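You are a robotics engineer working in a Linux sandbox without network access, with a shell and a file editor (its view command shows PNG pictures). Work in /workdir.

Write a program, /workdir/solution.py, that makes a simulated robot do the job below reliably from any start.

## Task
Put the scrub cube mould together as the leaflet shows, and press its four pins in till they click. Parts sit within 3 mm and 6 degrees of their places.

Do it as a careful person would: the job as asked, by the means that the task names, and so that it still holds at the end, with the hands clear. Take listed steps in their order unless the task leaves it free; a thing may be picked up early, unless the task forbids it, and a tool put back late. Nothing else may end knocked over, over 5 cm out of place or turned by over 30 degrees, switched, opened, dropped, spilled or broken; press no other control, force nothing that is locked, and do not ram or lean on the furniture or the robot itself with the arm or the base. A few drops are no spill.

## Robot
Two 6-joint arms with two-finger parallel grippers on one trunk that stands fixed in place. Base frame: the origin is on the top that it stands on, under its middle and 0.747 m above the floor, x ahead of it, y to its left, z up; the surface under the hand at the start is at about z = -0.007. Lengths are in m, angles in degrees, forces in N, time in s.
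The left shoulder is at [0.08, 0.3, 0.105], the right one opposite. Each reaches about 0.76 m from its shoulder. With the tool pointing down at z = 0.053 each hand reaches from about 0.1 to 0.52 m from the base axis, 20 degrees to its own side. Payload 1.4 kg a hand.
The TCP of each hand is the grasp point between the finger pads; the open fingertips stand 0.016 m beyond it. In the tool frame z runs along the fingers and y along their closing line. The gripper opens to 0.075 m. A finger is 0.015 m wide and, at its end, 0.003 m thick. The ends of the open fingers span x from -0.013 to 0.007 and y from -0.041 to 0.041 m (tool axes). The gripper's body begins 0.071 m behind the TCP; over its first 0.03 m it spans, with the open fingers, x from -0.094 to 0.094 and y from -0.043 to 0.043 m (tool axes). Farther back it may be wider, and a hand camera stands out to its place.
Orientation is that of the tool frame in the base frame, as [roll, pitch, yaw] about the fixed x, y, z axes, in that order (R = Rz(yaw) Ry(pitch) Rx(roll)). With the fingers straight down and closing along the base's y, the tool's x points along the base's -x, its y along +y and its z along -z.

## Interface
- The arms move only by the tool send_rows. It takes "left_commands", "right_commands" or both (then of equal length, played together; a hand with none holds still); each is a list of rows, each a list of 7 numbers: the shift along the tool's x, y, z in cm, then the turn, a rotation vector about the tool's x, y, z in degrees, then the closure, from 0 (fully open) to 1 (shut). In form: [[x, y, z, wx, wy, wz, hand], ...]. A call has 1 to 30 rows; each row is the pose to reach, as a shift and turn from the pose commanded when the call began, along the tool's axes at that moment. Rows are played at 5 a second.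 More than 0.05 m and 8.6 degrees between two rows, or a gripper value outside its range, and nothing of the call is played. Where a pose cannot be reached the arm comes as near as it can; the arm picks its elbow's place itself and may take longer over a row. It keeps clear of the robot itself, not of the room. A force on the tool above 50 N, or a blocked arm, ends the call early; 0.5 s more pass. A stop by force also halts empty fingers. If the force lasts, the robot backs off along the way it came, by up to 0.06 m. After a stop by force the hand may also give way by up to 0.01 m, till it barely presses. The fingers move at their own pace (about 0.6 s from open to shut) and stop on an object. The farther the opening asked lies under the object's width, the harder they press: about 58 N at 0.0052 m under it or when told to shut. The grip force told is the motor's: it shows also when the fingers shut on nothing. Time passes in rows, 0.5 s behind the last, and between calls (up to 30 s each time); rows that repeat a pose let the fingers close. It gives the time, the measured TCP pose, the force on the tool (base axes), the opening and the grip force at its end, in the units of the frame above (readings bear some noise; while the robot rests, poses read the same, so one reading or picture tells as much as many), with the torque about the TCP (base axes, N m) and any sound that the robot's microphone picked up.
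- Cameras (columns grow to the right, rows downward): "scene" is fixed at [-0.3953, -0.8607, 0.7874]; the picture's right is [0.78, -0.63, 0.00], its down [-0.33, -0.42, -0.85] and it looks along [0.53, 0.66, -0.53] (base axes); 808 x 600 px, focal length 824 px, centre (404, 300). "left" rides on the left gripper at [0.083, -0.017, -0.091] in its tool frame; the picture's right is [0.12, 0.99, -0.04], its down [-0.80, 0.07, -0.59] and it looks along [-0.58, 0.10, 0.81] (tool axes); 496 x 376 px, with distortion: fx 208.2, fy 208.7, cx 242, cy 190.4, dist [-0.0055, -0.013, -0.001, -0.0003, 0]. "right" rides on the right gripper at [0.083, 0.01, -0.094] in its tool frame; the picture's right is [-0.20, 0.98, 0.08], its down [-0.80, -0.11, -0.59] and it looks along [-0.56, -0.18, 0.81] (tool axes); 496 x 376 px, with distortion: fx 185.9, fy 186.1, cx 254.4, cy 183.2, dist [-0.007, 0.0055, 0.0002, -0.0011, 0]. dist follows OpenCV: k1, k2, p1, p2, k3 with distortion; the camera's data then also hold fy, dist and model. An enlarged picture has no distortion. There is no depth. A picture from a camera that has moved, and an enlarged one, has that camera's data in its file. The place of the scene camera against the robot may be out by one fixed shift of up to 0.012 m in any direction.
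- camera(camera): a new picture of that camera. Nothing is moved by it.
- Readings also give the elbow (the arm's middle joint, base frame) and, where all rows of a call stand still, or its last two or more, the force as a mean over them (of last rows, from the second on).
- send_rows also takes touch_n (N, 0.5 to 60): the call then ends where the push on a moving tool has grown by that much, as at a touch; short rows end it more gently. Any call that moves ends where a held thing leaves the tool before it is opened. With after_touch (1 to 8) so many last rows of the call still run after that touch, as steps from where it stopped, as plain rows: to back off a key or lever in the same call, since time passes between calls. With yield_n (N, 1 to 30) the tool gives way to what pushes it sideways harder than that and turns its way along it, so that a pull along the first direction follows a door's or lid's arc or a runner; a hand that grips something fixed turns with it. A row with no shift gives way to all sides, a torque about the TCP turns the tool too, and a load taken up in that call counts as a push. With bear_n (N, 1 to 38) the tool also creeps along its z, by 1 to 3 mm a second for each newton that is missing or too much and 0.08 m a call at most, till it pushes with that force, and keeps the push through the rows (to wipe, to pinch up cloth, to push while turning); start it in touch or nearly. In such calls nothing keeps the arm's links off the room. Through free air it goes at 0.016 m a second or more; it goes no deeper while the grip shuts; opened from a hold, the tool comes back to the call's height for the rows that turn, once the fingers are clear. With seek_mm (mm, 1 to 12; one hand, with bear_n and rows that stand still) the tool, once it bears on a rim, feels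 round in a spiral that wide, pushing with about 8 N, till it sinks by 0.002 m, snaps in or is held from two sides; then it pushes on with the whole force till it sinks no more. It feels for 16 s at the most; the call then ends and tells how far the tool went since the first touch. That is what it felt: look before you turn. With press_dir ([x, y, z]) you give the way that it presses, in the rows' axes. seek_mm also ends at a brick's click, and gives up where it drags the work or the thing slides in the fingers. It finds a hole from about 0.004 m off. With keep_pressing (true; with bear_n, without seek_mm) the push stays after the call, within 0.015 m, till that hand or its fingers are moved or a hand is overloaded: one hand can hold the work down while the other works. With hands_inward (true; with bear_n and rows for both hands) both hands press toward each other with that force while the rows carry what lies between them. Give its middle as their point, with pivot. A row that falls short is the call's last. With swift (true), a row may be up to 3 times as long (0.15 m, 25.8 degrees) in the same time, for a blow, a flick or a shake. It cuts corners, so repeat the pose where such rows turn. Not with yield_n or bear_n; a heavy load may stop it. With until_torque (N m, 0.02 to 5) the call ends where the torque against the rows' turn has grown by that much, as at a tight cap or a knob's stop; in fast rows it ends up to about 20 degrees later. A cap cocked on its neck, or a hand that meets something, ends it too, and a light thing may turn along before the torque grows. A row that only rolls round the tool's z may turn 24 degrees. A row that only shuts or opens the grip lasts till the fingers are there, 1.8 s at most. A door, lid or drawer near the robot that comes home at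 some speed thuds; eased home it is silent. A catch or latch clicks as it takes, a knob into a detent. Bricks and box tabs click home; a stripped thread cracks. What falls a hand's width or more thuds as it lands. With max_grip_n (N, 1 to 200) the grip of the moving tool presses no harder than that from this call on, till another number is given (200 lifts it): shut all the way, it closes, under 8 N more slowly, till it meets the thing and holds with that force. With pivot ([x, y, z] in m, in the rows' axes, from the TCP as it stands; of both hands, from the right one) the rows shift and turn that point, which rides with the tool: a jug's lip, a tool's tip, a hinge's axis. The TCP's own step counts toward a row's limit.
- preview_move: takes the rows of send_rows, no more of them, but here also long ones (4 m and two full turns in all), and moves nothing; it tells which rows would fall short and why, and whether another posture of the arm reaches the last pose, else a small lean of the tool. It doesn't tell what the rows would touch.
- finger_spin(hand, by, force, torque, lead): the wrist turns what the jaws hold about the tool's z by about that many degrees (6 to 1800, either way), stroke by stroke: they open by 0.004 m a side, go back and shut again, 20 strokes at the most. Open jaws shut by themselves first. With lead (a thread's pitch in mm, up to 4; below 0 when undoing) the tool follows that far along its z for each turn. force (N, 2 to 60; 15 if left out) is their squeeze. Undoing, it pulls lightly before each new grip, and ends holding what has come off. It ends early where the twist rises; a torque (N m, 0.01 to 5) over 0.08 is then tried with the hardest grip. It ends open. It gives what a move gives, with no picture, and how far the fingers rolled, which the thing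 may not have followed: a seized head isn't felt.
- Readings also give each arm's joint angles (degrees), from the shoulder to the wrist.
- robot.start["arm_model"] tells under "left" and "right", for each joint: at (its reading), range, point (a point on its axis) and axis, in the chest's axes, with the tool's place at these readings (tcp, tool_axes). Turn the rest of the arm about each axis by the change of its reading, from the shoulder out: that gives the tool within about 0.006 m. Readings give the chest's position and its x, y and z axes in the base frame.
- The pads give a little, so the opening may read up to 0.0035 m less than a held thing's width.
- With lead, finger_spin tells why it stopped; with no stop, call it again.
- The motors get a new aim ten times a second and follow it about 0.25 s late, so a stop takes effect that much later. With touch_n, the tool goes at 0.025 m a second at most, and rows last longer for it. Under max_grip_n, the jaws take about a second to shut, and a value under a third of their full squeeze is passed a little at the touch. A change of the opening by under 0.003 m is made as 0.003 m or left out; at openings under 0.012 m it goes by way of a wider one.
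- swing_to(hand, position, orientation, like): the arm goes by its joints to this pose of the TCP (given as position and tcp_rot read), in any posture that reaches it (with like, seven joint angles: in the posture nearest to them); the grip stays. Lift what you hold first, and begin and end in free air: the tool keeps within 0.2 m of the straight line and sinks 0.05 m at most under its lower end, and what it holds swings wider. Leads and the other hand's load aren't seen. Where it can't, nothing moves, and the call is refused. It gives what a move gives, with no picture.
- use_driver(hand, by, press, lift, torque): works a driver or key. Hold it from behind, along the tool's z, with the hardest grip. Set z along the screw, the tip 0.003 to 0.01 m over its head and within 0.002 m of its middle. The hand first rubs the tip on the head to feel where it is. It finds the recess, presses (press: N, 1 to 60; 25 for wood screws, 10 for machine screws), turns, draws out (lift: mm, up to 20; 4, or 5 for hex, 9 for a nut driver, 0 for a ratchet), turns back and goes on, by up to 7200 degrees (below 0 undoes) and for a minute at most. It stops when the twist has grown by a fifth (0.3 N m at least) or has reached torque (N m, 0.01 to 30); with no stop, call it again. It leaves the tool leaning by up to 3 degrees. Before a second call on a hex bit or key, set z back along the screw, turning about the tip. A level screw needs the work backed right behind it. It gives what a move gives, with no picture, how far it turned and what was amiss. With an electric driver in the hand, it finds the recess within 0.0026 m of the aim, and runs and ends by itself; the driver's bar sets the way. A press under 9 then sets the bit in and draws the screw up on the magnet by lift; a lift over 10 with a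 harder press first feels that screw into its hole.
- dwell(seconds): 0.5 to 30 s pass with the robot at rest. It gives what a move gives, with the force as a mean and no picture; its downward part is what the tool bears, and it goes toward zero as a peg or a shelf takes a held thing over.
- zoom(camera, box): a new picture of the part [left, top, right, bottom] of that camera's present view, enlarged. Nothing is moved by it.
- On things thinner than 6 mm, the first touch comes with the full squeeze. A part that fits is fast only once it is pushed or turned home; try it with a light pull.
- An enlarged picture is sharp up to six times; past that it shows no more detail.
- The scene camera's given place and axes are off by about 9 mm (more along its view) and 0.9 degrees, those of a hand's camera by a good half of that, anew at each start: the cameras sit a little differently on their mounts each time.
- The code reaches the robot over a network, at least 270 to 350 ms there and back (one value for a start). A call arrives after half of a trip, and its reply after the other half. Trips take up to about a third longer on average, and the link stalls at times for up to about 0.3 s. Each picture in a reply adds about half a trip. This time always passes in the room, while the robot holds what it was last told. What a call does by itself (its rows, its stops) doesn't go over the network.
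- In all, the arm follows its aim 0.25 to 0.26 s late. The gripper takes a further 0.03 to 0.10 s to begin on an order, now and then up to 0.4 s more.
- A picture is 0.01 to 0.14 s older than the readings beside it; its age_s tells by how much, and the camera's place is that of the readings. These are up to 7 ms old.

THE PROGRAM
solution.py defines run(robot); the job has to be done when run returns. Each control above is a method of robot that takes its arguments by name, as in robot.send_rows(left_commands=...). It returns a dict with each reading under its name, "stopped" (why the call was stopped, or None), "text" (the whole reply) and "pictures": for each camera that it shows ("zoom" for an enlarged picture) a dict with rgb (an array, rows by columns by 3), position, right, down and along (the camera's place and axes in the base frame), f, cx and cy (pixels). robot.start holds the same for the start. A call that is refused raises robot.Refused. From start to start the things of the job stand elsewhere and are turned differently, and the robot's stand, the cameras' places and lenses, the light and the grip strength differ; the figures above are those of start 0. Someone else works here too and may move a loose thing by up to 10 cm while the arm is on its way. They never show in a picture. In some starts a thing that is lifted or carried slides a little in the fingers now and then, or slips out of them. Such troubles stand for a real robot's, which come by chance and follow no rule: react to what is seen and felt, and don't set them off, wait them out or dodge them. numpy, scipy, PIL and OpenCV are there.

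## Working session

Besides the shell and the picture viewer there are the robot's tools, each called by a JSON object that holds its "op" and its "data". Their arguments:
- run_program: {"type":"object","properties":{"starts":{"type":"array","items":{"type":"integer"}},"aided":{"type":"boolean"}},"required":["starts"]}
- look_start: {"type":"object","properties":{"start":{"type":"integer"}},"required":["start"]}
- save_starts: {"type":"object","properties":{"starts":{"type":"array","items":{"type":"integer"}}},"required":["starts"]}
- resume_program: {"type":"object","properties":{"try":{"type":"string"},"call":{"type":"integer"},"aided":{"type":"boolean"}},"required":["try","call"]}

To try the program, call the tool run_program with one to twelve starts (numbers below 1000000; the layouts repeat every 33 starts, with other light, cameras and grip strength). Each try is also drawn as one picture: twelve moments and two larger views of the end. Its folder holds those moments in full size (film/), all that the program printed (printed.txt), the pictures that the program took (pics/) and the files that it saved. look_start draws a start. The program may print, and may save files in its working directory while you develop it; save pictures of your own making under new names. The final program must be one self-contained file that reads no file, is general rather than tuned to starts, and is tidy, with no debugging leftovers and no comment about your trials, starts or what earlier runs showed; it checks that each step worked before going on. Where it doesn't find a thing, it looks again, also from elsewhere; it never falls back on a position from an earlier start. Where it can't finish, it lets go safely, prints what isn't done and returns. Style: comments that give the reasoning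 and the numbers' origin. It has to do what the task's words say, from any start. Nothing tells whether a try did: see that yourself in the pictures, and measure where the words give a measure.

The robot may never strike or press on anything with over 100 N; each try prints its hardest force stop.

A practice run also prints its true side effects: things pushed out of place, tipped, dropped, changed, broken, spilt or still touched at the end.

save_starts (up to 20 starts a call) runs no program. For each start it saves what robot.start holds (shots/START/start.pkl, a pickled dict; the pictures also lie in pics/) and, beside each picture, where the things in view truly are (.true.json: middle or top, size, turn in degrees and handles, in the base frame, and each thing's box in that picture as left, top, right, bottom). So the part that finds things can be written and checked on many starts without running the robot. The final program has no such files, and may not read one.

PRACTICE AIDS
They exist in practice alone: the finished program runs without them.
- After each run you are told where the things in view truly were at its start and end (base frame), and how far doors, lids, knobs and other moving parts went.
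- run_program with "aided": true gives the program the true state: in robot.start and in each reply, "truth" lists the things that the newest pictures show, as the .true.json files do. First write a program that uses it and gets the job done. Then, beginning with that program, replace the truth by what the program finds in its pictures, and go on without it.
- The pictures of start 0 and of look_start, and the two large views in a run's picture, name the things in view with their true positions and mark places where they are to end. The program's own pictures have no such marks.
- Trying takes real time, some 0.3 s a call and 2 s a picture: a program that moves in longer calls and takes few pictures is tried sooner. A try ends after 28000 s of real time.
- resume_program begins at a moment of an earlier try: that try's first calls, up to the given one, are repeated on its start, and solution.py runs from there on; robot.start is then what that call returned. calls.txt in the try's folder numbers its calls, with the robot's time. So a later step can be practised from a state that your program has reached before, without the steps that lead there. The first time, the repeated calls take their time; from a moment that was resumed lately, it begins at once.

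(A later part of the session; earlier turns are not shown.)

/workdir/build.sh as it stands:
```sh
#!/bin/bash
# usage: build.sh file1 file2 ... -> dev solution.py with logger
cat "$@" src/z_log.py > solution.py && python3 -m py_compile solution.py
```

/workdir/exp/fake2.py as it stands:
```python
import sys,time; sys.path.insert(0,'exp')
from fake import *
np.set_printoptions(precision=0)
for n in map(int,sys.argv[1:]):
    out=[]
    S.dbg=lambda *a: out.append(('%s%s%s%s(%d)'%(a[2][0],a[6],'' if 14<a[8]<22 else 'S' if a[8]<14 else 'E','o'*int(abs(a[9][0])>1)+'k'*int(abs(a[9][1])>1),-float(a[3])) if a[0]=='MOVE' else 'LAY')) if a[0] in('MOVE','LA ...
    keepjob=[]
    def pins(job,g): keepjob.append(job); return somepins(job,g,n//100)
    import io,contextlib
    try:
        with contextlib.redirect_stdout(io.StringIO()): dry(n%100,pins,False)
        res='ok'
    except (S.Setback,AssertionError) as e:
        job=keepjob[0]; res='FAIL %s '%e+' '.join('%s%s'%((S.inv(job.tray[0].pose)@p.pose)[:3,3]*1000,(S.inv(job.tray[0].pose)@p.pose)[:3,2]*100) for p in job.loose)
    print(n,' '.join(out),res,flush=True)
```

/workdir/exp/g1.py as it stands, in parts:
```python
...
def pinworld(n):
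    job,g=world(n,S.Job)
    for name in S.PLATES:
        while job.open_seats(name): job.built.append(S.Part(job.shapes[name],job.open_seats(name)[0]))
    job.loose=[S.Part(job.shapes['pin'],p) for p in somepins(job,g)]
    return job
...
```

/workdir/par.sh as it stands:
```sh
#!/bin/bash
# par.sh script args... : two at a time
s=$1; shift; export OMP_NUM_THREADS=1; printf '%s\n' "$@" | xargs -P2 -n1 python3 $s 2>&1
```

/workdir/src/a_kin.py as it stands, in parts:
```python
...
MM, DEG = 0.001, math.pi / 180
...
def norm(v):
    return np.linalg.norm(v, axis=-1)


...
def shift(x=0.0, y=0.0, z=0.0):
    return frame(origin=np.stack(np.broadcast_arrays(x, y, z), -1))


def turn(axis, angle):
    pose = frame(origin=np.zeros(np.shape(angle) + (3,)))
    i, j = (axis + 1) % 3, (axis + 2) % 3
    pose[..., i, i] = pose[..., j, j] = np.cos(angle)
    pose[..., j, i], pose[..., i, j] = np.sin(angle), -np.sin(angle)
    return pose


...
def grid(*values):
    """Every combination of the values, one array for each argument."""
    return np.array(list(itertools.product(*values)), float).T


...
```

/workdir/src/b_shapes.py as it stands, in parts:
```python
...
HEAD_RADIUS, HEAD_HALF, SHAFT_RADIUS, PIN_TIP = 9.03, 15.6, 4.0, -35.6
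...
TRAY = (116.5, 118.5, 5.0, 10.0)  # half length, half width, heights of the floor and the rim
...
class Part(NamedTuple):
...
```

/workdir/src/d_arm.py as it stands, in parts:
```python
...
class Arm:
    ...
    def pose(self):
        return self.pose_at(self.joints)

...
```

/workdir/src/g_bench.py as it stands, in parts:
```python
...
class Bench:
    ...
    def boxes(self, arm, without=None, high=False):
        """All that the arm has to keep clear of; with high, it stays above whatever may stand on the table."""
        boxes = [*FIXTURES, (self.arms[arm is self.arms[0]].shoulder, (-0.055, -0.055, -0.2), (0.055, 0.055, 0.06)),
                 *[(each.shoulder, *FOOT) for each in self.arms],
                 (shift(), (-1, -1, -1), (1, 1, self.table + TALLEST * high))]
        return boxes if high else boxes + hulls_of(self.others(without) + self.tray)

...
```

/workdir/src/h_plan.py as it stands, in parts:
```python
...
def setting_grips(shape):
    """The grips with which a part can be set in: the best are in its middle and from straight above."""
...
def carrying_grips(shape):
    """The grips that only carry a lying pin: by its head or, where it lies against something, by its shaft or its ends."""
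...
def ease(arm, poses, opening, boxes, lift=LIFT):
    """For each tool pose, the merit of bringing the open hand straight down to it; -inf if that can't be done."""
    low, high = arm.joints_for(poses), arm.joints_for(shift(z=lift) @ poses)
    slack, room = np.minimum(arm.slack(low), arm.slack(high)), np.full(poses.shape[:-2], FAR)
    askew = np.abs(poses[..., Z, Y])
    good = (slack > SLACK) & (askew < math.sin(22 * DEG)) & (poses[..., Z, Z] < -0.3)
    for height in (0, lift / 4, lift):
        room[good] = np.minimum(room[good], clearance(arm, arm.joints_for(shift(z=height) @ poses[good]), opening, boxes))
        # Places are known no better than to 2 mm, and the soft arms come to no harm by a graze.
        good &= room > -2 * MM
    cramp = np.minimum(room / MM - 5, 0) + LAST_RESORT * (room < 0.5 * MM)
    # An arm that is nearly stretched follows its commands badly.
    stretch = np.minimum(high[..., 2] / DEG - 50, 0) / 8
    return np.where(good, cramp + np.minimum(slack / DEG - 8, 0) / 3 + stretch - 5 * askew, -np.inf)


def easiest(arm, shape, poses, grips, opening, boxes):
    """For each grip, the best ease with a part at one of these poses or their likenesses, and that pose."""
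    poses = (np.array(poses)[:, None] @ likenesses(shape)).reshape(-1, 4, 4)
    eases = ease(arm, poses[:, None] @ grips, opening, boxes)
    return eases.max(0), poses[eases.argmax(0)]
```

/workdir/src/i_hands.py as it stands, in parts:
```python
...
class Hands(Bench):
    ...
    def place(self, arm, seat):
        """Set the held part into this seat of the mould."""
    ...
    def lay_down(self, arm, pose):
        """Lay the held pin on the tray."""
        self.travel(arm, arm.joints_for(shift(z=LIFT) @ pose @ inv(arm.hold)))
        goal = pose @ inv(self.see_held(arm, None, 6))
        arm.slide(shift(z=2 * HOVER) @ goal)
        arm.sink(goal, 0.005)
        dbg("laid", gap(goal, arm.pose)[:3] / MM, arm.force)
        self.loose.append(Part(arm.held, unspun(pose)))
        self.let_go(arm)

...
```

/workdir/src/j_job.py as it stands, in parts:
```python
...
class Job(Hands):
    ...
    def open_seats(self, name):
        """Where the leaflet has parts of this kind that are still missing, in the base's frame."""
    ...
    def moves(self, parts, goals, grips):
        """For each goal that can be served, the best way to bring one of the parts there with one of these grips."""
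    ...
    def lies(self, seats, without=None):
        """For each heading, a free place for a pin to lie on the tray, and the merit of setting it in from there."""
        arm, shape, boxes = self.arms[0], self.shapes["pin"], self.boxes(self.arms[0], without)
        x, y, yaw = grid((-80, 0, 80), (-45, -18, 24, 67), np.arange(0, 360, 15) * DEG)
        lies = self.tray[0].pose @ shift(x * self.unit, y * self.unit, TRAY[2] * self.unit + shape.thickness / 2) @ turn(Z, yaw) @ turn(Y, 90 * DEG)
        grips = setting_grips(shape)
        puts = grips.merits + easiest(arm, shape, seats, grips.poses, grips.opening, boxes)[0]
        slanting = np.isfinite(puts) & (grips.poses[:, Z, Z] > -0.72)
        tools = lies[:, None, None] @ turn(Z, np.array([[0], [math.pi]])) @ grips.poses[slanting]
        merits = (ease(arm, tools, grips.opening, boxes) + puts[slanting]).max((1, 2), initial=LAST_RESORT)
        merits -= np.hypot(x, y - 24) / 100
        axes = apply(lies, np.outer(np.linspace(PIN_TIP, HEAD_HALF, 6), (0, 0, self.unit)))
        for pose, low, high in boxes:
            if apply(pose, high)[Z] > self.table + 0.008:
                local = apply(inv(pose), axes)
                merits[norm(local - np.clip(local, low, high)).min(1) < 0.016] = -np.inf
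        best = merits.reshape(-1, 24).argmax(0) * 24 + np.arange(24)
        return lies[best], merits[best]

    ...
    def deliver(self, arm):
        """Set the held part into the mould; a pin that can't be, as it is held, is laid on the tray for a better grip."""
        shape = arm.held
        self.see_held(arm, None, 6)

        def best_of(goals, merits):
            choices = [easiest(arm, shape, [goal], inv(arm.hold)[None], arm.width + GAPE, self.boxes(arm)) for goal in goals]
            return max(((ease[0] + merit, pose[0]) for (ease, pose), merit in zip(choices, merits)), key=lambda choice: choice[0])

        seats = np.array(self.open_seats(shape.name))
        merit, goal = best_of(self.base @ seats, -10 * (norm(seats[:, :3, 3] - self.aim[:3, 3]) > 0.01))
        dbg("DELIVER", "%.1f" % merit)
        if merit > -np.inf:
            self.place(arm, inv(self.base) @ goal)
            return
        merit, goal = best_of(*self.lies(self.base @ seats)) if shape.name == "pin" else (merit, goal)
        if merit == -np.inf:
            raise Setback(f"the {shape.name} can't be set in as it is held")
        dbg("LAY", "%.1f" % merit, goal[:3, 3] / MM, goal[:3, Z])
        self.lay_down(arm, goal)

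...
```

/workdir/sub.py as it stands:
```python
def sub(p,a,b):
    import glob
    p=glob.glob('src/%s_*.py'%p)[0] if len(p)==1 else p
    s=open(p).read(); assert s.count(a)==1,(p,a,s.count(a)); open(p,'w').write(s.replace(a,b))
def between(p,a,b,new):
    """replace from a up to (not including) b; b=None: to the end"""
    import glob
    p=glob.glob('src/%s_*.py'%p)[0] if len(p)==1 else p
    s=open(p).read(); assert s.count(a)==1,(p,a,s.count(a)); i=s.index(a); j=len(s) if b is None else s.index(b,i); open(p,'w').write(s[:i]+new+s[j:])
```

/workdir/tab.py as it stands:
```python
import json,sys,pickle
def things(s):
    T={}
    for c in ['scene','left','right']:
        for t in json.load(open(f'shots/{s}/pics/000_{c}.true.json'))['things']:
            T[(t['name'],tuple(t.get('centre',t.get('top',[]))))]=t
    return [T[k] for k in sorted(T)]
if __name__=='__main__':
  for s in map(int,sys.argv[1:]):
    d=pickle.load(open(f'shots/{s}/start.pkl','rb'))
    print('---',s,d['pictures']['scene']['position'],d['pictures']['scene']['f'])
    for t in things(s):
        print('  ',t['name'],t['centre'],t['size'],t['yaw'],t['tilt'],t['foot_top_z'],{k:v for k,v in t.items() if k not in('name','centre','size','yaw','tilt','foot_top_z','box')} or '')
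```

```bash
cat /tmp/bash_jobs.1000/329b84366936/std{out,err} | cut -c1-220
```

```text
1 l20(1) l90S(18) LAY l46(10) l75o(55) LAY l90(24) LAY l90(24) LAY l90(24) LAY l90(24) LAY l90(24) LAY l90(24) LAY l90(24) LAY l90(24) LAY FAIL loops [-0. 22. 13.][  0. 100.   0.]
2 l20(1) l58(6) l90(12) LAY l62(10) l90E(19) LAY l62(8) ok
3 r20(1) l62(8) l90E(14) LAY l66(7) l105Sk(23) LAY l66(7) ok
4 l10(0) l0(0) l90(17) LAY l66(13) l90E(27) LAY l90(23) LAY l90(23) LAY l90(23) LAY l90(23) LAY l90(23) LAY l90(23) LAY l90(23) LAY FAIL loops [-0. 24. 14.][-50.  87.   0.]
5 l20(1) l66(10) l90(13) LAY l46(10) l90o(55) LAY l90(23) LAY l90(23) LAY l90(23) LAY l90(23) LAY l90(23) LAY l90(23) LAY l90(23) LAY FAIL loops [ 0. 25. 15.][  0. 100.   0.]
6 r20(1) l66(10) l90o(18) LAY l62(9) l105(20) LAY l62(7) ok
7 l0(0) l0(0) l90(14) LAY l62(9) l90E(15) LAY l62(8) ok
8 l10(0) l0(0) l90(14) LAY l66(11) ok
9 l10(0) l0(0) l90o(21) LAY l66(8) ok
10 l10(0) l0(0) l90So(26) LAY l66(9) ok
11 l20(1) l0(0) l0(0) l90(23) LAY l90(23) LAY l90(23) LAY l90(23) LAY l90(23) LAY l90(23) LAY l90(23) LAY l90(23) LAY l90(23) LAY FAIL loops [ 0. 24. 14.][   0. -100.    0.]
12 r20(1) l10(0) l66(9) l90o(19) LAY l66(11) ok
13 r20(1) l90(12) LAY l62(12) l90E(18) LAY l62(12) l105o(27) LAY l62(12) ok
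14 l0(0) l90(12) LAY l54(9) l90(13) LAY l66(10) l90(16) LAY l66(6) ok
15 l20(1) l0(0) l90(17) LAY l66(11) ok
16 l20(1) l0(0) l0(0) l90E(19) LAY l62(9) ok
17 l20(1) l10(0) l0(0) l90(13) LAY l66(9) ok
18 l20(1) l90(11) LAY l62(10) l90E(18) LAY l62(9) l60o(49) ok
19 l30(1) l10(0) l46(7) l90o(30) LAY l90E(18) LAY l62(10) ok
20 l20(1) l0(0) l90(14) LAY l66(8) FAIL no arm can take a pin from where it is [ -31. -111.   19.][-99.  -5.   9.]
21 r20(1) l10(0) l90(12) LAY l62(10) l90(16) LAY l62(7) ok
22 l30(1) l10(0) l54(7) ok
23 l20(1) l90(15) LAY l66(10) l90E(18) LAY l66(10) ok
24 l0(0) l0(0) l90(12) LAY l66(12) l90S(13) LAY l66(7) ok
25 l20(1) l0(0) l90(19) LAY l46(11) l90(24) LAY l90(23) LAY l90(23) LAY l90(23) LAY l90(23) LAY l90(23) LAY l90(23) LAY l90(23) LAY FAIL loops [ 0. 23. 14.][-50.  87.   0.]
26 l10(0) l0(0) l0(0) l90(12) LAY l66(7) ok
27 l30(1) l10(0) l110Sk(23) LAY l66(9) l75o(45) LAY l66(8) ok
28 l30(1) l10(0) l90S(19) LAY l46(11) l90S(27) LAY l90(23) LAY l90(23) LAY l90(23) LAY l90(23) LAY l90(23) LAY l90(23) LAY l90(23) LAY FAIL loops [ 0. 23. 13.][ 26. -97.   0.]
29 l10(0) l90(25) LAY l90(23) LAY l90(23) LAY l90(23) LAY l90(23) LAY l90(23) LAY l90(23) LAY l90(23) LAY l90(23) LAY l90(23) LAY l90(23) LAY FAIL loops [ 13. -63.  13.][-99.  12.   0.] [ 0. 23. 13.][-50.  87.   0.]
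30 l0(0) l0(0) l90S(13) LAY l62(7) l90(14) LAY l62(7) ok
31 r20(1) l90E(17) LAY l62(13) l90E(17) LAY l62(10) r135(24) LAY l62(9) ok
32 l10(0) l90S(15) LAY l46(9) l90(23) LAY l90(23) LAY l90(23) LAY l90(23) LAY l90(23) LAY l90(23) LAY l90(23) LAY l90(23) LAY l90(23) LAY FAIL loops [ -24. -122.   11.][-91. -37. -21.] [ 0. 23. 13.][  0. 100.   0.]
33 r20(1) l10(0) l0(0) ok
34 l20(1) l90(14) LAY l46(10) l105Sk(36) LAY l90E(21) LAY l62(12) l75o(55) LAY l90(24) LAY l90(24) LAY l90(24) LAY l90(24) LAY l90(24) LAY FAIL loops [-0. 22. 13.][26. 97.  0.]
35 l20(1) l54(7) l54(7) l90E(19) LAY l66(8) ok
36 r20(1) l66(7) l90E(17) LAY l62(7) ok
37 l10(0) l0(0) l90(23) LAY l90(23) LAY l90(23) LAY l90(23) LAY l90(23) LAY l90(23) LAY l90(23) LAY l90(23) LAY l90(23) LAY l90(23) LAY FAIL loops [-15. -62.  14.][ 98. -17.   0.] [-0. 24. 14.][  0. 100.   0.]
38 l20(1) l54(7) l90(13) LAY l46(10) l110So(23) LAY l66(8) ok
39 r20(1) l75(17) LAY l62(10) l90E(18) LAY l62(9) l105Sk(26) LAY l46(10) ok

real	13m34.794s
user	26m28.897s
sys	0m19.870s
```

```bash
cd /workdir && cat > exp/g5.py <<'E'
import sys; sys.path.insert(0,'exp')
from g1 import *
for n in map(int,sys.argv[1:]):
    job=pinworld(n); sh=job.shapes['pin']; job.loose=[]; G=S.setting_grips(sh); seats=job.open_seats('pin'); built=list(job.built); out=[]
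    lean=np.round(np.degrees(np.arctan2(G.poses[:,0,2],-G.poses[:,2,2])))
    for k,s in enumerate(seats):
        job.built=built+[S.Part(sh,S.shift(z=-.01)@t) for j,t in enumerate(seats) if j!=k]
        e=S.easiest(job.arms[0],sh,[job.base@s],G.poses,G.opening,job.boxes(job.arms[0]))[0]
        out.append(''.join('%3s'%('.' if v<-99 else '%d'%-v) for l in(-70,-62,-54,-46,46,54,62) for v in [e[lean==l].max()]))
    print('%2d y%.2f'%(n,job.base[1,3]),' |'.join(out))
print([(job.base@s)[:2,3]*1000 for s in seats])
E
python3 exp/g5.py 21 12 1 25 11 4 5 29 10 7 24
```

```text
21 y-0.03   .  0  0  0 26  .  . |  .  0  0  0  .  .  . |  .  1  0  0  .  .  . |  .  0  0  0  .  .  .
12 y-0.02   .  0  0  0  .  .  . |  .  1  0  0  .  .  . |  .  3  1  0  .  .  . |  .  0  0  0  .  .  .
 1 y0.01   .  0  0  0  3  .  . |  .  1  0  0  .  .  . |  .  1  0  0  .  .  . |  .  0  0  0  .  .  .
25 y0.03   .  0  0  0  5  .  . |  .  3  0  0  .  .  . |  .  1  0  0  .  .  . |  .  0  0  0  .  .  .
11 y0.07   .  0  0  0  3  5  . |  .  2  0  0  .  .  . |  .  0  0  0  .  .  . |  .  0  0  0  .  .  .
 4 y0.08   .  0  0  0  4 26  . |  .  1  0  0  .  .  . |  .  0  0  0  .  .  . |  .  0  0  0  .  .  .
 5 y0.09   .  0  0  0  4  5  . |  .  1  0  0  .  .  . |  .  0  0  0  .  .  . |  .  0  0  0  .  .  .
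29 y0.12   .  0  0  0 25 28  . |  .  1  0  0  .  .  . |  .  1  0  0  .  .  . |  .  0  0  0  .  .  .
10 y0.13   .  0  0  0  3  4  5 |  .  1  0  0  .  .  . |  .  0  0  0  .  .  . |  .  0  0  0  .  .  .
 7 y0.17   . 24  1  1  3  3  3 |  .  1  0  0  .  .  . |  .  0  0  0  .  .  . |  .  0  0  0  .  .  .
24 y0.22   .  .  4  3  3  3  . |  .  0  0  0  .  .  . |  .  0  0  0  .  .  . |  .  0  0  0  .  .  .
[array([216., 307.]), array([400., 301.]), array([210., 133.]), array([394., 127.])]
```

```bash
cd /workdir && cat > exp/g6.py <<'E'
import sys; sys.path.insert(0,'exp')
from g1 import *
job=pinworld(11); sh=job.shapes['pin']; pin=[p for p in job.loose if abs(p.pose[2,2])<.5][0]; job.loose=[pin]
seats=job.base@np.array(job.open_seats('pin'))
for s in seats:
    t0=time.time(); L,m=job.lies([s],pin); print(m,'%.1fs'%(time.time()-t0))
t0=time.time(); mv=job.moves([pin],L,S.carrying_grips(sh)[0]); print({i:round(v.merit) for i,v in mv.items()},time.time()-t0)
E
python3 exp/g6.py
```

```text
[-inf -inf -inf -inf -20. -20. -20. -20. -20. -inf -inf -inf -inf -inf -inf -inf -10. -10. -10. -10. -10. -inf -inf -inf] 1.4s
[-inf -inf -inf -inf -20. -20. -20. -20. -20. -inf -inf -inf -inf -inf -inf -inf -20. -20. -20. -20. -20. -inf -inf -inf] 0.7s
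[-inf -inf -inf -inf -20. -20. -20. -20. -20. -inf -inf -inf -inf -inf -inf -inf -20. -20. -20. -20. -20. -inf -inf -inf] 0.8s
[-inf -inf -inf -inf -20. -20. -20. -20. -20. -inf -inf -inf -inf -inf -inf -inf -20. -20. -20. -20. -20. -inf -inf -inf] 0.7s
{0: -4, 1: -4, 2: -4, 3: -4, 11: -15, 12: -4, 13: -4, 14: -4, 15: -4, 16: -4, 17: -4, 18: -4, 19: -4, 20: -4, 21: -4, 22: -4, 23: -4} 1.033118724822998
```

```bash
cd /workdir && python3 - <<'E'
from sub import *
sub('j','''        x, y, yaw = grid((-80, 0, 80), (-45, -18, 24, 67), np.arange(0, 360, 15) * DEG)
        lies = self.tray[0].pose @ shift(x * self.unit, y * self.unit, TRAY[2] * self.unit + shape.thickness / 2) @ turn(Z, yaw) @ turn(Y, 90 * DEG)
''','''        x, y, yaw = grid((-81, 0, 81), (-18, 24, 67), np.arange(0, 360, 15) * DEG)
        lies = (self.tray[0].pose @ shift(x * self.unit, y * self.unit, (TRAY[2] + HEAD_RADIUS) * self.unit) @ turn(Z, yaw)
                @ turn(Y, 90 * DEG) @ shift(z=-(PIN_TIP + HEAD_HALF) / 2 * self.unit))
''')
sub('j','.min(1) < 0.016]','.min(1) < 0.012]')
E
python3 exp/g6.py
```

```text
[-12. -13.  -7. -20. -20. -20. -20. -20. -20. -20.  -9. -20. -14. -10.  -7.  -8.  -8. -10. -10. -10. -10. -11.  -7. -20.] 1.1s
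[-20. -20. -10. -20. -20. -20. -20. -20. -20. -20. -11. -20. -20. -20.  -9. -20. -10. -20. -20. -20. -20. -20.  -9. -20.] 0.5s
[-20. -20.  -8. -20. -20. -20. -20. -20. -20. -20.  -9. -20. -20. -20.  -7.  -8.  -8. -20. -20. -20. -20. -20.  -7. -20.] 0.5s
[-20. -20.  -8. -20. -20. -20. -20. -20. -20. -20.  -9. -20. -20. -20.  -7. -12.  -8. -20. -20. -20. -20. -20.  -7. -20.] 0.5s
{0: -4, 1: -4, 2: -4, 3: -8, 10: -13, 11: -4, 12: -4, 13: -4, 14: -4, 15: -4, 16: -4, 17: -4, 18: -4, 19: -4, 20: -4, 21: -4, 22: -4, 23: -4} 1.031484842300415
```

```bash
cd /workdir && python3 - <<'E'
from tab import things
import numpy as np,collections
D=collections.defaultdict(list)
for n in range(40):
    for t in things(n):
        if 'centre' in t: D[t['name']].append(t['centre'][:2]+t['size'])
for k,v in D.items(): v=np.array(v); print(k,len(v),v.min(0)[:2],v.max(0)[:2],v.mean(0)[2:].round(3))
E
time ./par.sh exp/fake2.py 1 4 5 11 20 25 28 29 32 34 37 | sort -n
```

```text
card pack 16 [ 0.582 -0.346] [ 0.639 -0.202] [0.076 0.106 0.032]
cross divider 120 [ 0.169 -0.325] [ 0.342 -0.058] [0.149 0.004 0.036]
end wall 80 [ 0.291 -0.336] [ 0.433 -0.047] [0.201 0.02  0.036]
locking pin 150 [0.113 0.15 ] [0.335 0.635] [0.018 0.018 0.051]
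long divider 80 [0.215 0.222] [0.347 0.479] [0.195 0.004 0.046]
mould end tray 39 [ 0.253 -0.326] [ 0.345 -0.057] [0.228 0.233 0.019]
mould side tray 40 [0.254 0.222] [0.344 0.478] [0.229 0.234 0.029]
side wall 80 [0.297 0.221] [0.436 0.487] [0.195 0.01  0.046]
ribbon reel 19 [ 0.522 -0.476] [ 0.615 -0.162] [0.089 0.089 0.028]
mailer bundle 8 [0.556 0.363] [0.618 0.473] [0.279 0.156 0.044]
twine spool 3 [ 0.624 -0.333] [ 0.684 -0.273] [0.069 0.069 0.086]
mould base 5 [0.284 0.061] [0.309 0.127] [0.217 0.211 0.018]
1 l20(1) l90S(18) LAY l46(9) l75o(55) LAY l90(24) LAY l90(24) LAY l90(24) LAY l90(24) LAY l90(24) LAY l90(24) LAY l90(24) LAY l90(24) LAY FAIL loops [-7. 29. 13.][-71.  71.   0.]
4 l10(0) l0(0) l90(10) LAY l62(8) l90S(17) LAY l62(7) ok
5 l20(1) l66(10) l90(9) LAY l62(8) l90o(41) LAY l62(6) ok
11 l20(1) l0(0) l0(0) l90(10) LAY l62(7) ok
20 l20(1) l0(0) l90(14) LAY l66(8) FAIL no arm can take a pin from where it is [ -31. -111.   19.][-99.  -5.   9.]
25 l20(1) l0(0) l90(12) LAY l62(8) l90(14) LAY l62(7) ok
28 l30(1) l10(0) l90S(15) LAY l62(9) l90S(15) LAY l58(7) ok
29 l10(0) l90(12) LAY l62(9) l90E(41) LAY l58(8) ok
32 l10(0) l90(11) LAY l58(8) l90S(13) LAY l58(7) l90S(14) LAY l58(7) ok
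34 l20(1) l90(12) LAY l62(10) l105Sk(23) LAY l46(9) l75o(55) LAY l90(24) LAY l90(24) LAY l90(24) LAY l90(24) LAY l90(24) LAY l90(24) LAY FAIL loops [ 5. 30. 13.][50. 87.  0.]
37 l10(0) l0(0) l90(11) LAY l62(8) l90E(17) LAY l62(7) ok
real	3m41.854s
user	6m54.589s
sys	0m4.151s
```

```bash
cd /workdir && python3 - <<'E'
from sub import *
sub('h','''        # Places are known no better than to 2 mm, and the soft arms come to no harm by a graze.
        good &= room > -2 * MM
    cramp = np.minimum(room / MM - 5, 0) + LAST_RESORT * (room < 0.5 * MM)
''','''        good &= room > -4 * MM
    # Places are known only to some millimetres and the soft arms do no harm by a graze, so an overlap may be tried.
    cramp = np.interp(room / MM, (-4, -1, 1, 5), (2 * LAST_RESORT, LAST_RESORT, -4, 0))
''')
sub('j','''        x, y, yaw = grid((-81, 0, 81), (-18, 24, 67), np.arange(0, 360, 15) * DEG)
        lies = (self.tray[0].pose @ shift(x * self.unit, y * self.unit, (TRAY[2] + HEAD_RADIUS) * self.unit) @ turn(Z, yaw)
''','''        x, y, yaw = grid((-170, -81, 0, 81), (-18, 24, 67), np.arange(0, 360, 15) * DEG)
        on_tray = np.abs(x) < TRAY[0]
        lies = (self.tray[0].pose @ shift(x * self.unit, y * self.unit, (TRAY[2] * on_tray + HEAD_RADIUS) * self.unit) @ turn(Z, yaw)
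''')
sub('j','''        merits -= np.hypot(x, y - 24) / 100
''','''        merits -= 3 * ~on_tray  # the tray's rim keeps a pin from rolling away
''')
sub('j','a free place for a pin to lie on the tray,','a free place for a pin to lie on or beside the tray,')
sub('j','''        if merit > -np.inf:
            self.place(''','''        if merit > (LAST_RESORT if shape.name == "pin" else -np.inf):
            self.place(''')
sub('j','-10 * (norm(seats','-4 * (norm(seats')
sub('i','"""Lay the held pin on the tray."""','"""Lay the held pin down at this pose."""')
E
time ./par.sh exp/fake2.py 1 20 34 18 | sort -n; ./build.sh src/[a-y]_*.py
```

```text
1 l20(1) l90S(19) LAY l46(10) l75o(44) LAY l62(13) ok
18 l20(1) l90(10) LAY l62(9) l90E(18) LAY l62(9) l58(34) ok
20 l20(1) l0(0) l90(14) LAY l66(8) l90So(50) LAY l58(6) ok
34 l20(1) l90(15) LAY l62(13) l105Sk(24) LAY l46(10) l75o(44) LAY l62(13) ok
real	1m13.708s
user	2m22.870s
sys	0m2.446s
```

{"op": "run_program", "data": {"starts": [1,2,4,6,10,13,20,27], "aided": true}}

```text
start 1: the program ran to its end; ended at 428 s after 195 calls; force stops 0; side effects: none; picture: runs/018_start1/film.png
truly, at the start (base frame, m): side wall middle [0.347, 0.263, 0.023], turned -96.0 degrees; side wall middle [0.387, 0.259, 0.023], turned 84.0 degrees; long divider middle [0.267, 0.272, 0.023], turned -96.0 degrees; long divider middle [0.307, 0.267, 0.023], turned -96.0 degrees; end wall middle [0.304, -0.226, 0.019], turned 79.0 degrees; end wall middle [0.348, -0.235, 0.018], turned 79.0 degrees; cross divider middle [0.185, -0.203, 0.018], turned 79.0 degrees; cross divider middle [0.224, -0.211, 0.018], turned 79.0 degrees; cross divider middle [0.264, -0.219, 0.018], turned -101.0 degrees; locking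 pin middle [0.209, 0.327, 0.013], turned -53.0 degrees; locking pin middle [0.176, 0.265, 0.005], turned -175.0 degrees; locking pin middle [0.215, 0.207, 0.029], turned -96.0 degrees; mould side tray middle [0.304, 0.268, 0.011], turned -96.0 degrees; mould end tray middle [0.268, -0.219, 0.006], turned -101.0 degrees; card pack middle [0.582, -0.296, 0.012], turned -107.0 degrees; ribbon reel middle [0.6, -0.432, 0.01], turned -45.0 degrees
truly, at the end (base frame, m): side wall middle [0.324, 0.009, 0.026], turned 84.0 degrees; side wall middle [0.207, 0.022, 0.026], turned -96.0 degrees; long divider middle [0.267, 0.272, 0.023], turned -96.0 degrees; long divider middle [0.246, 0.015, 0.031], turned 84.0 degrees; end wall middle [0.304, -0.226, 0.019], turned 79.0 degrees; end wall middle [0.348, -0.235, 0.018], turned 79.0 degrees; cross divider middle [0.185, -0.203, 0.018], turned 79.0 degrees; cross divider middle [0.224, -0.211, 0.018], turned 79.0 degrees; cross divider middle [0.264, -0.219, 0.018], turned -101.0 degrees; locking pin middle [0.209, 0.327, 0.013], turned -43.0 degrees; locking pin middle [0.176, 0.265, 0.005], turned -175.0 degrees; locking pin middle [0.215, 0.207, 0.029], turned -96.0 degrees; mould base middle [0.265, 0.015, 0.005], turned -96.0 degrees; mould end tray middle [0.268, -0.219, 0.006], turned -101.0 degrees; cube mould leaflet middle [0.56, 0.002, 0.13], turned -93.0 degrees; mould side tray middle [0.304, 0.268, 0.011], turned -96.0 degrees

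start 2: the program ran to its end; ended at 1305 s after 632 calls; force stops 0; side effects: mould pin1 is still touched; picture: runs/018_start2/film.png
truly, at the start (base frame, m): side wall middle [0.343, 0.307, 0.024], turned -91.0 degrees; side wall middle [0.387, 0.307, 0.024], turned 89.0 degrees; long divider middle [0.255, 0.309, 0.024], turned -91.0 degrees; long divider middle [0.299, 0.308, 0.024], turned -91.0 degrees; end wall middle [0.322, -0.192, 0.019], turned 89.0 degrees; end wall middle [0.371, -0.193, 0.019], turned 89.0 degrees; cross divider middle [0.189, -0.19, 0.019], turned 89.0 degrees; cross divider middle [0.233, -0.19, 0.019], turned 89.0 degrees; cross divider middle [0.294, -0.195, 0.019], turned 87.0 degrees; locking pin middle [0.211, 0.517, 0.005], turned -90.0 degrees; locking pin middle [0.303, 0.533, 0.005], turned -92.0 degrees; locking pin middle [0.229, 0.285, 0.01], turned 171.0 degrees; locking pin middle [0.204, 0.233, 0.031], turned -91.0 degrees; mould side tray middle [0.296, 0.308, 0.01], turned -91.0 degrees; mould end tray middle [0.281, -0.191, 0.005], turned -91.0 degrees; ribbon reel middle [0.587, -0.379, 0.01], turned -66.0 degrees
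truly, at the end (base frame, m): side wall middle [0.215, 0.055, 0.027], turned 89.0 degrees; side wall middle [0.344, 0.053, 0.027], turned -91.0 degrees; long divider middle [0.259, 0.054, 0.027], turned 89.0 degrees; long divider middle [0.3, 0.054, 0.027], turned 89.0 degrees; end wall middle [0.278, -0.031, 0.032], turned -1.0 degrees; end wall middle [0.281, 0.138, 0.032], turned -1.0 degrees; cross divider middle [0.279, 0.013, 0.032], turned -1.0 degrees; cross divider middle [0.28, 0.095, 0.032], turned -1.0 degrees; cross divider middle [0.28, 0.054, 0.032], turned -1.0 degrees; locking pin middle [0.112, 0.553, 0.005], turned -101.0 degrees; locking pin middle [0.128, 0.541, 0.217], turned -164.0 degrees; locking pin middle [0.236, 0.28, 0.01], turned -7.0 degrees; locking pin middle [0.367, -0.033, 0.031], turned 170.0 degrees; mould base middle [0.279, 0.054, 0.005], turned -91.0 degrees; mould end tray middle [0.282, -0.191, 0.005], turned -91.0 degrees; cube mould leaflet middle [0.555, 0.039, 0.128], turned -89.0 degrees

start 4: the program ran to its end; ended at 941 s after 481 calls; force stops 0; side effects: mould pin1 is still touched; picture: runs/018_start4/film.png
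truly, at the start (base frame, m): side wall middle [0.377, 0.325, 0.025], turned -95.0 degrees; side wall middle [0.42, 0.322, 0.025], turned 85.0 degrees; long divider middle [0.29, 0.332, 0.025], turned -95.0 degrees; long divider middle [0.333, 0.329, 0.025], turned -95.0 degrees; end wall middle [0.338, -0.186, 0.02], turned 89.0 degrees; end wall middle [0.387, -0.186, 0.02], turned 89.0 degrees; cross divider middle [0.206, -0.184, 0.02], turned 89.0 degrees; cross divider middle [0.25, -0.185, 0.02], turned 89.0 degrees; cross divider middle [0.293, -0.185, 0.02], turned 89.0 degrees; locking pin middle [0.268, 0.359, 0.011], turned 175.0 degrees; locking pin middle [0.275, 0.466, 0.009], turned 42.0 degrees; locking pin middle [0.224, 0.33, 0.032], turned 56.0 degrees; locking pin middle [0.235, 0.26, 0.032], turned -95.0 degrees; mould side tray middle [0.33, 0.329, 0.012], turned -95.0 degrees; mould end tray middle [0.297, -0.185, 0.007], turned -91.0 degrees; card pack middle [0.601, -0.253, 0.014], turned -75.0 degrees
truly, at the end (base frame, m): side wall middle [0.362, 0.071, 0.028], turned 86.0 degrees; side wall middle [0.235, 0.081, 0.028], turned -95.0 degrees; long divider middle [0.278, 0.078, 0.028], turned -95.0 degrees; long divider middle [0.319, 0.074, 0.028], turned 85.0 degrees; end wall middle [0.305, 0.16, 0.034], turned 175.0 degrees; end wall middle [0.292, -0.008, 0.034], turned -5.0 degrees; cross divider middle [0.302, 0.116, 0.034], turned 175.0 degrees; cross divider middle [0.299, 0.076, 0.034], turned -5.0 degrees; cross divider middle [0.296, 0.036, 0.034], turned -4.0 degrees; locking pin middle [0.268, 0.328, 0.011], turned -170.0 degrees; locking pin middle [0.195, 0.004, 0.083], turned -123.0 degrees; locking pin middle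 [0.381, -0.015, 0.032], turned -115.0 degrees; mould base middle [0.298, 0.076, 0.006], turned -95.0 degrees; mould end tray middle [0.297, -0.185, 0.007], turned -91.0 degrees; mould side tray middle [0.331, 0.329, 0.012], turned -95.0 degrees; cube mould leaflet middle [0.574, 0.051, 0.13], turned -97.0 degrees

start 6: the program ran to its end; ended at 1164 s after 576 calls; force stops 0; side effects: none; picture: runs/018_start6/film.png
truly, at the start (base frame, m): side wall middle [0.297, 0.242, 0.02], turned -85.0 degrees; side wall middle [0.337, 0.246, 0.02], turned 95.0 degrees; long divider middle [0.217, 0.235, 0.02], turned -85.0 degrees; long divider middle [0.257, 0.239, 0.02], turned -85.0 degrees; end wall middle [0.342, -0.276, 0.015], turned 95.0 degrees; end wall middle [0.387, -0.272, 0.015], turned 95.0 degrees; cross divider middle [0.221, -0.288, 0.015], turned 95.0 degrees; cross divider middle [0.261, -0.284, 0.015], turned 95.0 degrees; cross divider middle [0.301, -0.28, 0.015], turned 95.0 degrees; locking pin middle [0.194, 0.231, 0.007], turned 8.0 degrees; locking pin middle [0.138, 0.344, 0.006], turned 119.0 degrees; locking pin middle [0.135, 0.213, 0.006], turned -131.0 degrees; locking pin middle [0.178, 0.161, 0.026], turned -85.0 degrees; mould end tray middle [0.305, -0.28, 0.003], turned -85.0 degrees; mould side tray middle [0.254, 0.239, 0.007], turned -85.0 degrees; mailer bundle middle [0.572, 0.413, 0.017], turned -83.0 degrees
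truly, at the end (base frame, m): side wall middle [0.336, -0.019, 0.023], turned 99.0 degrees; side wall middle [0.22, -0.037, 0.023], turned -81.0 degrees; long divider middle [0.296, -0.025, 0.023], turned -81.0 degrees; long divider middle [0.259, -0.031, 0.023], turned -81.0 degrees; end wall middle [0.266, 0.049, 0.027], turned 9.0 degrees; end wall middle [0.29, -0.105, 0.027], turned 9.0 degrees; cross divider middle [0.284, -0.065, 0.027], turned -171.0 degrees; cross divider middle [0.278, -0.028, 0.027], turned -171.0 degrees; cross divider middle [0.272, 0.009, 0.027], turned 9.0 degrees; locking pin middle [0.194, 0.231, 0.007], turned 8.0 degrees; locking pin middle [0.095, 0.074, 0.002], turned 61.0 degrees; locking pin middle [0.371, -0.091, 0.026], turned 77.0 degrees; mould side tray middle [0.254, 0.238, 0.007], turned -85.0 degrees; mould base middle [0.278, -0.028, 0.002], turned -81.0 degrees; mould end tray middle [0.305, -0.28, 0.003], turned -84.0 degrees; cube mould leaflet middle [0.565, 0.022, 0.126], turned -82.0 degrees

start 10: the program ran to its end; ended at 965 s after 490 calls; force stops 0; side effects: mould left is still touched; picture: runs/018_start10/film.png
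truly, at the start (base frame, m): side wall middle [0.356, 0.382, 0.019], turned -90.0 degrees; side wall middle [0.398, 0.382, 0.019], turned 90.0 degrees; long divider middle [0.271, 0.382, 0.019], turned -90.0 degrees; long divider middle [0.313, 0.382, 0.019], turned -90.0 degrees; end wall middle [0.355, -0.133, 0.014], turned 81.0 degrees; end wall middle [0.402, -0.141, 0.014], turned 81.0 degrees; cross divider middle [0.228, -0.112, 0.014], turned 81.0 degrees; cross divider middle [0.27, -0.119, 0.014], turned 81.0 degrees; cross divider middle [0.312, -0.126, 0.014], turned 81.0 degrees; locking pin middle [0.246, 0.403, 0.021], turned 70.0 degrees; locking pin middle [0.203, 0.365, 0.008], turned 0.0 degrees; locking pin middle [0.223, 0.308, 0.025], turned -90.0 degrees; mould side tray middle [0.31, 0.382, 0.005], turned -90.0 degrees; ribbon reel middle [0.591, -0.289, 0.005], turned -103.0 degrees; mould end tray middle [0.316, -0.126, 0.0], turned -99.0 degrees; mould base middle [0.298, 0.127, 0.0], turned -90.0 degrees
truly, at the end (base frame, m): side wall middle [0.236, 0.127, 0.022], turned 90.0 degrees; side wall middle [0.36, 0.127, 0.022], turned -90.0 degrees; long divider middle [0.278, 0.127, 0.022], turned 90.0 degrees; long divider middle [0.318, 0.127, 0.022], turned 90.0 degrees; end wall middle [0.298, 0.209, 0.027], turned -180.0 degrees; end wall middle [0.297, 0.045, 0.027], turned 0.0 degrees; cross divider middle [0.298, 0.167, 0.027], turned -180.0 degrees; cross divider middle [0.298, 0.127, 0.027], turned -180.0 degrees; cross divider middle [0.298, 0.088, 0.027], turned 0.0 degrees; locking pin middle [0.385, 0.209, 0.025], turned 178.0 degrees; locking pin middle [0.385, 0.045, 0.026], turned 129.0 degrees; locking pin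 middle [0.205, 0.365, 0.008], turned 0.0 degrees; locking pin middle [0.211, 0.21, 0.025], turned -72.0 degrees; mould side tray middle [0.312, 0.382, 0.005], turned -90.0 degrees; mould base middle [0.298, 0.127, 0.0], turned -90.0 degrees

start 13: the program ran to its end; ended at 1604 s after 731 calls; force stops 0; side effects: mould pin2 is still touched; picture: runs/018_start13/film.png
truly, at the start (base frame, m): side wall middle [0.309, 0.258, 0.022], turned -84.0 degrees; side wall middle [0.349, 0.262, 0.022], turned 96.0 degrees; long divider middle [0.228, 0.25, 0.022], turned -84.0 degrees; long divider middle [0.269, 0.254, 0.022], turned -84.0 degrees; end wall middle [0.372, -0.291, 0.017], turned 88.0 degrees; end wall middle [0.417, -0.293, 0.017], turned 88.0 degrees; cross divider middle [0.25, -0.286, 0.017], turned 88.0 degrees; cross divider middle [0.308, -0.279, 0.017], turned -93.0 degrees; cross divider middle [0.331, -0.289, 0.017], turned 88.0 degrees; locking pin middle [0.17, 0.371, 0.004], turned 90.0 degrees; locking pin middle [0.224, 0.374, 0.004], turned 16.0 degrees; locking pin middle [0.137, 0.226, 0.004], turned -100.0 degrees; locking pin middle [0.191, 0.175, 0.028], turned -84.0 degrees; mould end tray middle [0.335, -0.289, 0.005], turned -92.0 degrees; mould side tray middle [0.266, 0.253, 0.009], turned -84.0 degrees; mailer bundle middle [0.564, 0.419, 0.019], turned -80.0 degrees
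truly, at the end (base frame, m): side wall middle [0.22, -0.007, 0.025], turned -84.0 degrees; side wall middle [0.338, 0.005, 0.025], turned -84.0 degrees; long divider middle [0.26, -0.003, 0.025], turned -84.0 degrees; long divider middle [0.298, 0.001, 0.025], turned -84.0 degrees; end wall middle [0.271, 0.076, 0.029], turned 6.0 degrees; end wall middle [0.287, -0.079, 0.029], turned 6.0 degrees; cross divider middle [0.275, 0.036, 0.029], turned -174.0 degrees; cross divider middle [0.282, -0.039, 0.029], turned -174.0 degrees; cross divider middle [0.279, -0.001, 0.029], turned 6.0 degrees; locking pin middle [0.189, 0.068, 0.028], turned 74.0 degrees; locking pin middle [0.353, 0.084, 0.028], turned -146.0 degrees; locking pin middle [0.198, -0.091, 0.082], turned -151.0 degrees; locking pin middle [0.369, -0.07, 0.028], turned -81.0 degrees; mould base middle [0.279, -0.001, 0.004], turned -84.0 degrees; mould end tray middle [0.335, -0.289, 0.005], turned -92.0 degrees; mould side tray middle [0.268, 0.254, 0.009], turned -85.0 degrees

start 20: the program ran to its end; ended at 1153 s after 541 calls; force stops 0; side effects: none; picture: runs/018_start20/film.png
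truly, at the start (base frame, m): side wall middle [0.322, 0.294, 0.021], turned -84.0 degrees; side wall middle [0.366, 0.299, 0.021], turned 96.0 degrees; long divider middle [0.235, 0.285, 0.021], turned -84.0 degrees; long divider middle [0.279, 0.289, 0.021], turned -84.0 degrees; end wall middle [0.385, -0.26, 0.016], turned 77.0 degrees; end wall middle [0.433, -0.27, 0.016], turned 77.0 degrees; cross divider middle [0.256, -0.231, 0.016], turned 77.0 degrees; cross divider middle [0.299, -0.24, 0.016], turned 77.0 degrees; cross divider middle [0.342, -0.25, 0.016], turned 77.0 degrees; locking pin middle [0.201, 0.383, 0.007], turned -95.0 degrees; locking pin middle [0.164, 0.298, 0.01], turned 9.0 degrees; locking pin middle [0.189, 0.254, 0.028], turned -110.0 degrees; locking pin middle [0.194, 0.204, 0.028], turned -84.0 degrees; mould end tray middle [0.345, -0.251, 0.002], turned -103.0 degrees; mould side tray middle [0.276, 0.289, 0.007], turned -84.0 degrees; mailer bundle middle [0.577, 0.473, 0.073], turned -86.0 degrees
truly, at the end (base frame, m): side wall middle [0.226, 0.028, 0.024], turned 96.0 degrees; side wall middle [0.354, 0.041, 0.024], turned -84.0 degrees; long divider middle [0.27, 0.032, 0.024], turned 96.0 degrees; long divider middle [0.31, 0.036, 0.024], turned 96.0 degrees; end wall middle [0.299, -0.05, 0.029], turned 6.0 degrees; end wall middle [0.281, 0.119, 0.029], turned 6.0 degrees; cross divider middle [0.29, 0.034, 0.029], turned 6.0 degrees; cross divider middle [0.295, -0.006, 0.029], turned 6.0 degrees; cross divider middle [0.286, 0.075, 0.029], turned 6.0 degrees; locking pin middle [0.371, 0.128, 0.028], turned 172.0 degrees; locking pin middle [0.164, 0.298, 0.01], turned 6.0 degrees; locking pin middle [0.21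, -0.059, 0.028], turned 77.0 degrees; locking pin middle [0.388, -0.041, 0.028], turned -7.0 degrees; mould side tray middle [0.276, 0.289, 0.007], turned -84.0 degrees; mould base middle [0.29, 0.034, 0.002], turned -84.0 degrees; mould end tray middle [0.346, -0.251, 0.002], turned -103.0 degrees

start 27: the program ran to its end; ended at 1024 s after 523 calls; force stops 0; side effects: none; picture: runs/018_start27/film.png
truly, at the start (base frame, m): side wall middle [0.359, 0.28, 0.029], turned -95.0 degrees; side wall middle [0.404, 0.276, 0.029], turned 85.0 degrees; long divider middle [0.269, 0.287, 0.029], turned -95.0 degrees; long divider middle [0.314, 0.283, 0.029], turned -95.0 degrees; end wall middle [0.296, -0.243, 0.024], turned 86.0 degrees; end wall middle [0.346, -0.246, 0.024], turned 86.0 degrees; cross divider middle [0.177, -0.239, 0.024], turned 87.0 degrees; cross divider middle [0.205, -0.237, 0.024], turned 86.0 degrees; cross divider middle [0.25, -0.24, 0.024], turned 86.0 degrees; locking pin middle [0.204, 0.365, 0.018], turned 8.0 degrees; locking pin middle [0.239, 0.322, 0.036], turned 178.0 degrees; locking pin middle [0.157, 0.288, 0.009], turned -180.0 degrees; locking pin middle [0.212, 0.213, 0.036], turned -95.0 degrees; mould side tray middle [0.311, 0.284, 0.015], turned -95.0 degrees; mould end tray middle [0.254, -0.24, 0.01], turned -94.0 degrees; card pack middle [0.604, -0.294, 0.016], turned -102.0 degrees
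truly, at the end (base frame, m): side wall middle [0.342, 0.025, 0.032], turned 85.0 degrees; side wall middle [0.211, 0.037, 0.032], turned -95.0 degrees; long divider middle [0.256, 0.033, 0.032], turned 85.0 degrees; long divider middle [0.297, 0.029, 0.032], turned 85.0 degrees; end wall middle [0.269, -0.056, 0.038], turned 175.0 degrees; end wall middle [0.284, 0.117, 0.038], turned -5.0 degrees; cross divider middle [0.277, 0.031, 0.038], turned -5.0 degrees; cross divider middle [0.28, 0.072, 0.038], turned -5.0 degrees; cross divider middle [0.273, -0.011, 0.038], turned -5.0 degrees; locking pin middle [0.215, 0.368, 0.017], turned -6.0 degrees; locking pin middle [0.376, 0.109, 0.036], turned -156.0 degrees; locking pin middle [0.177, -0.048, 0.037], turned 47.0 degrees; locking pin middle [0.361, -0.064, 0.036], turned -53.0 degrees; mould side tray middle [0.319, 0.284, 0.015], turned -96.0 degrees; mould base middle [0.277, 0.031, 0.009], turned -95.0 degrees; mould end tray middle [0.254, -0.24, 0.01], turned -94.0 degrees
```

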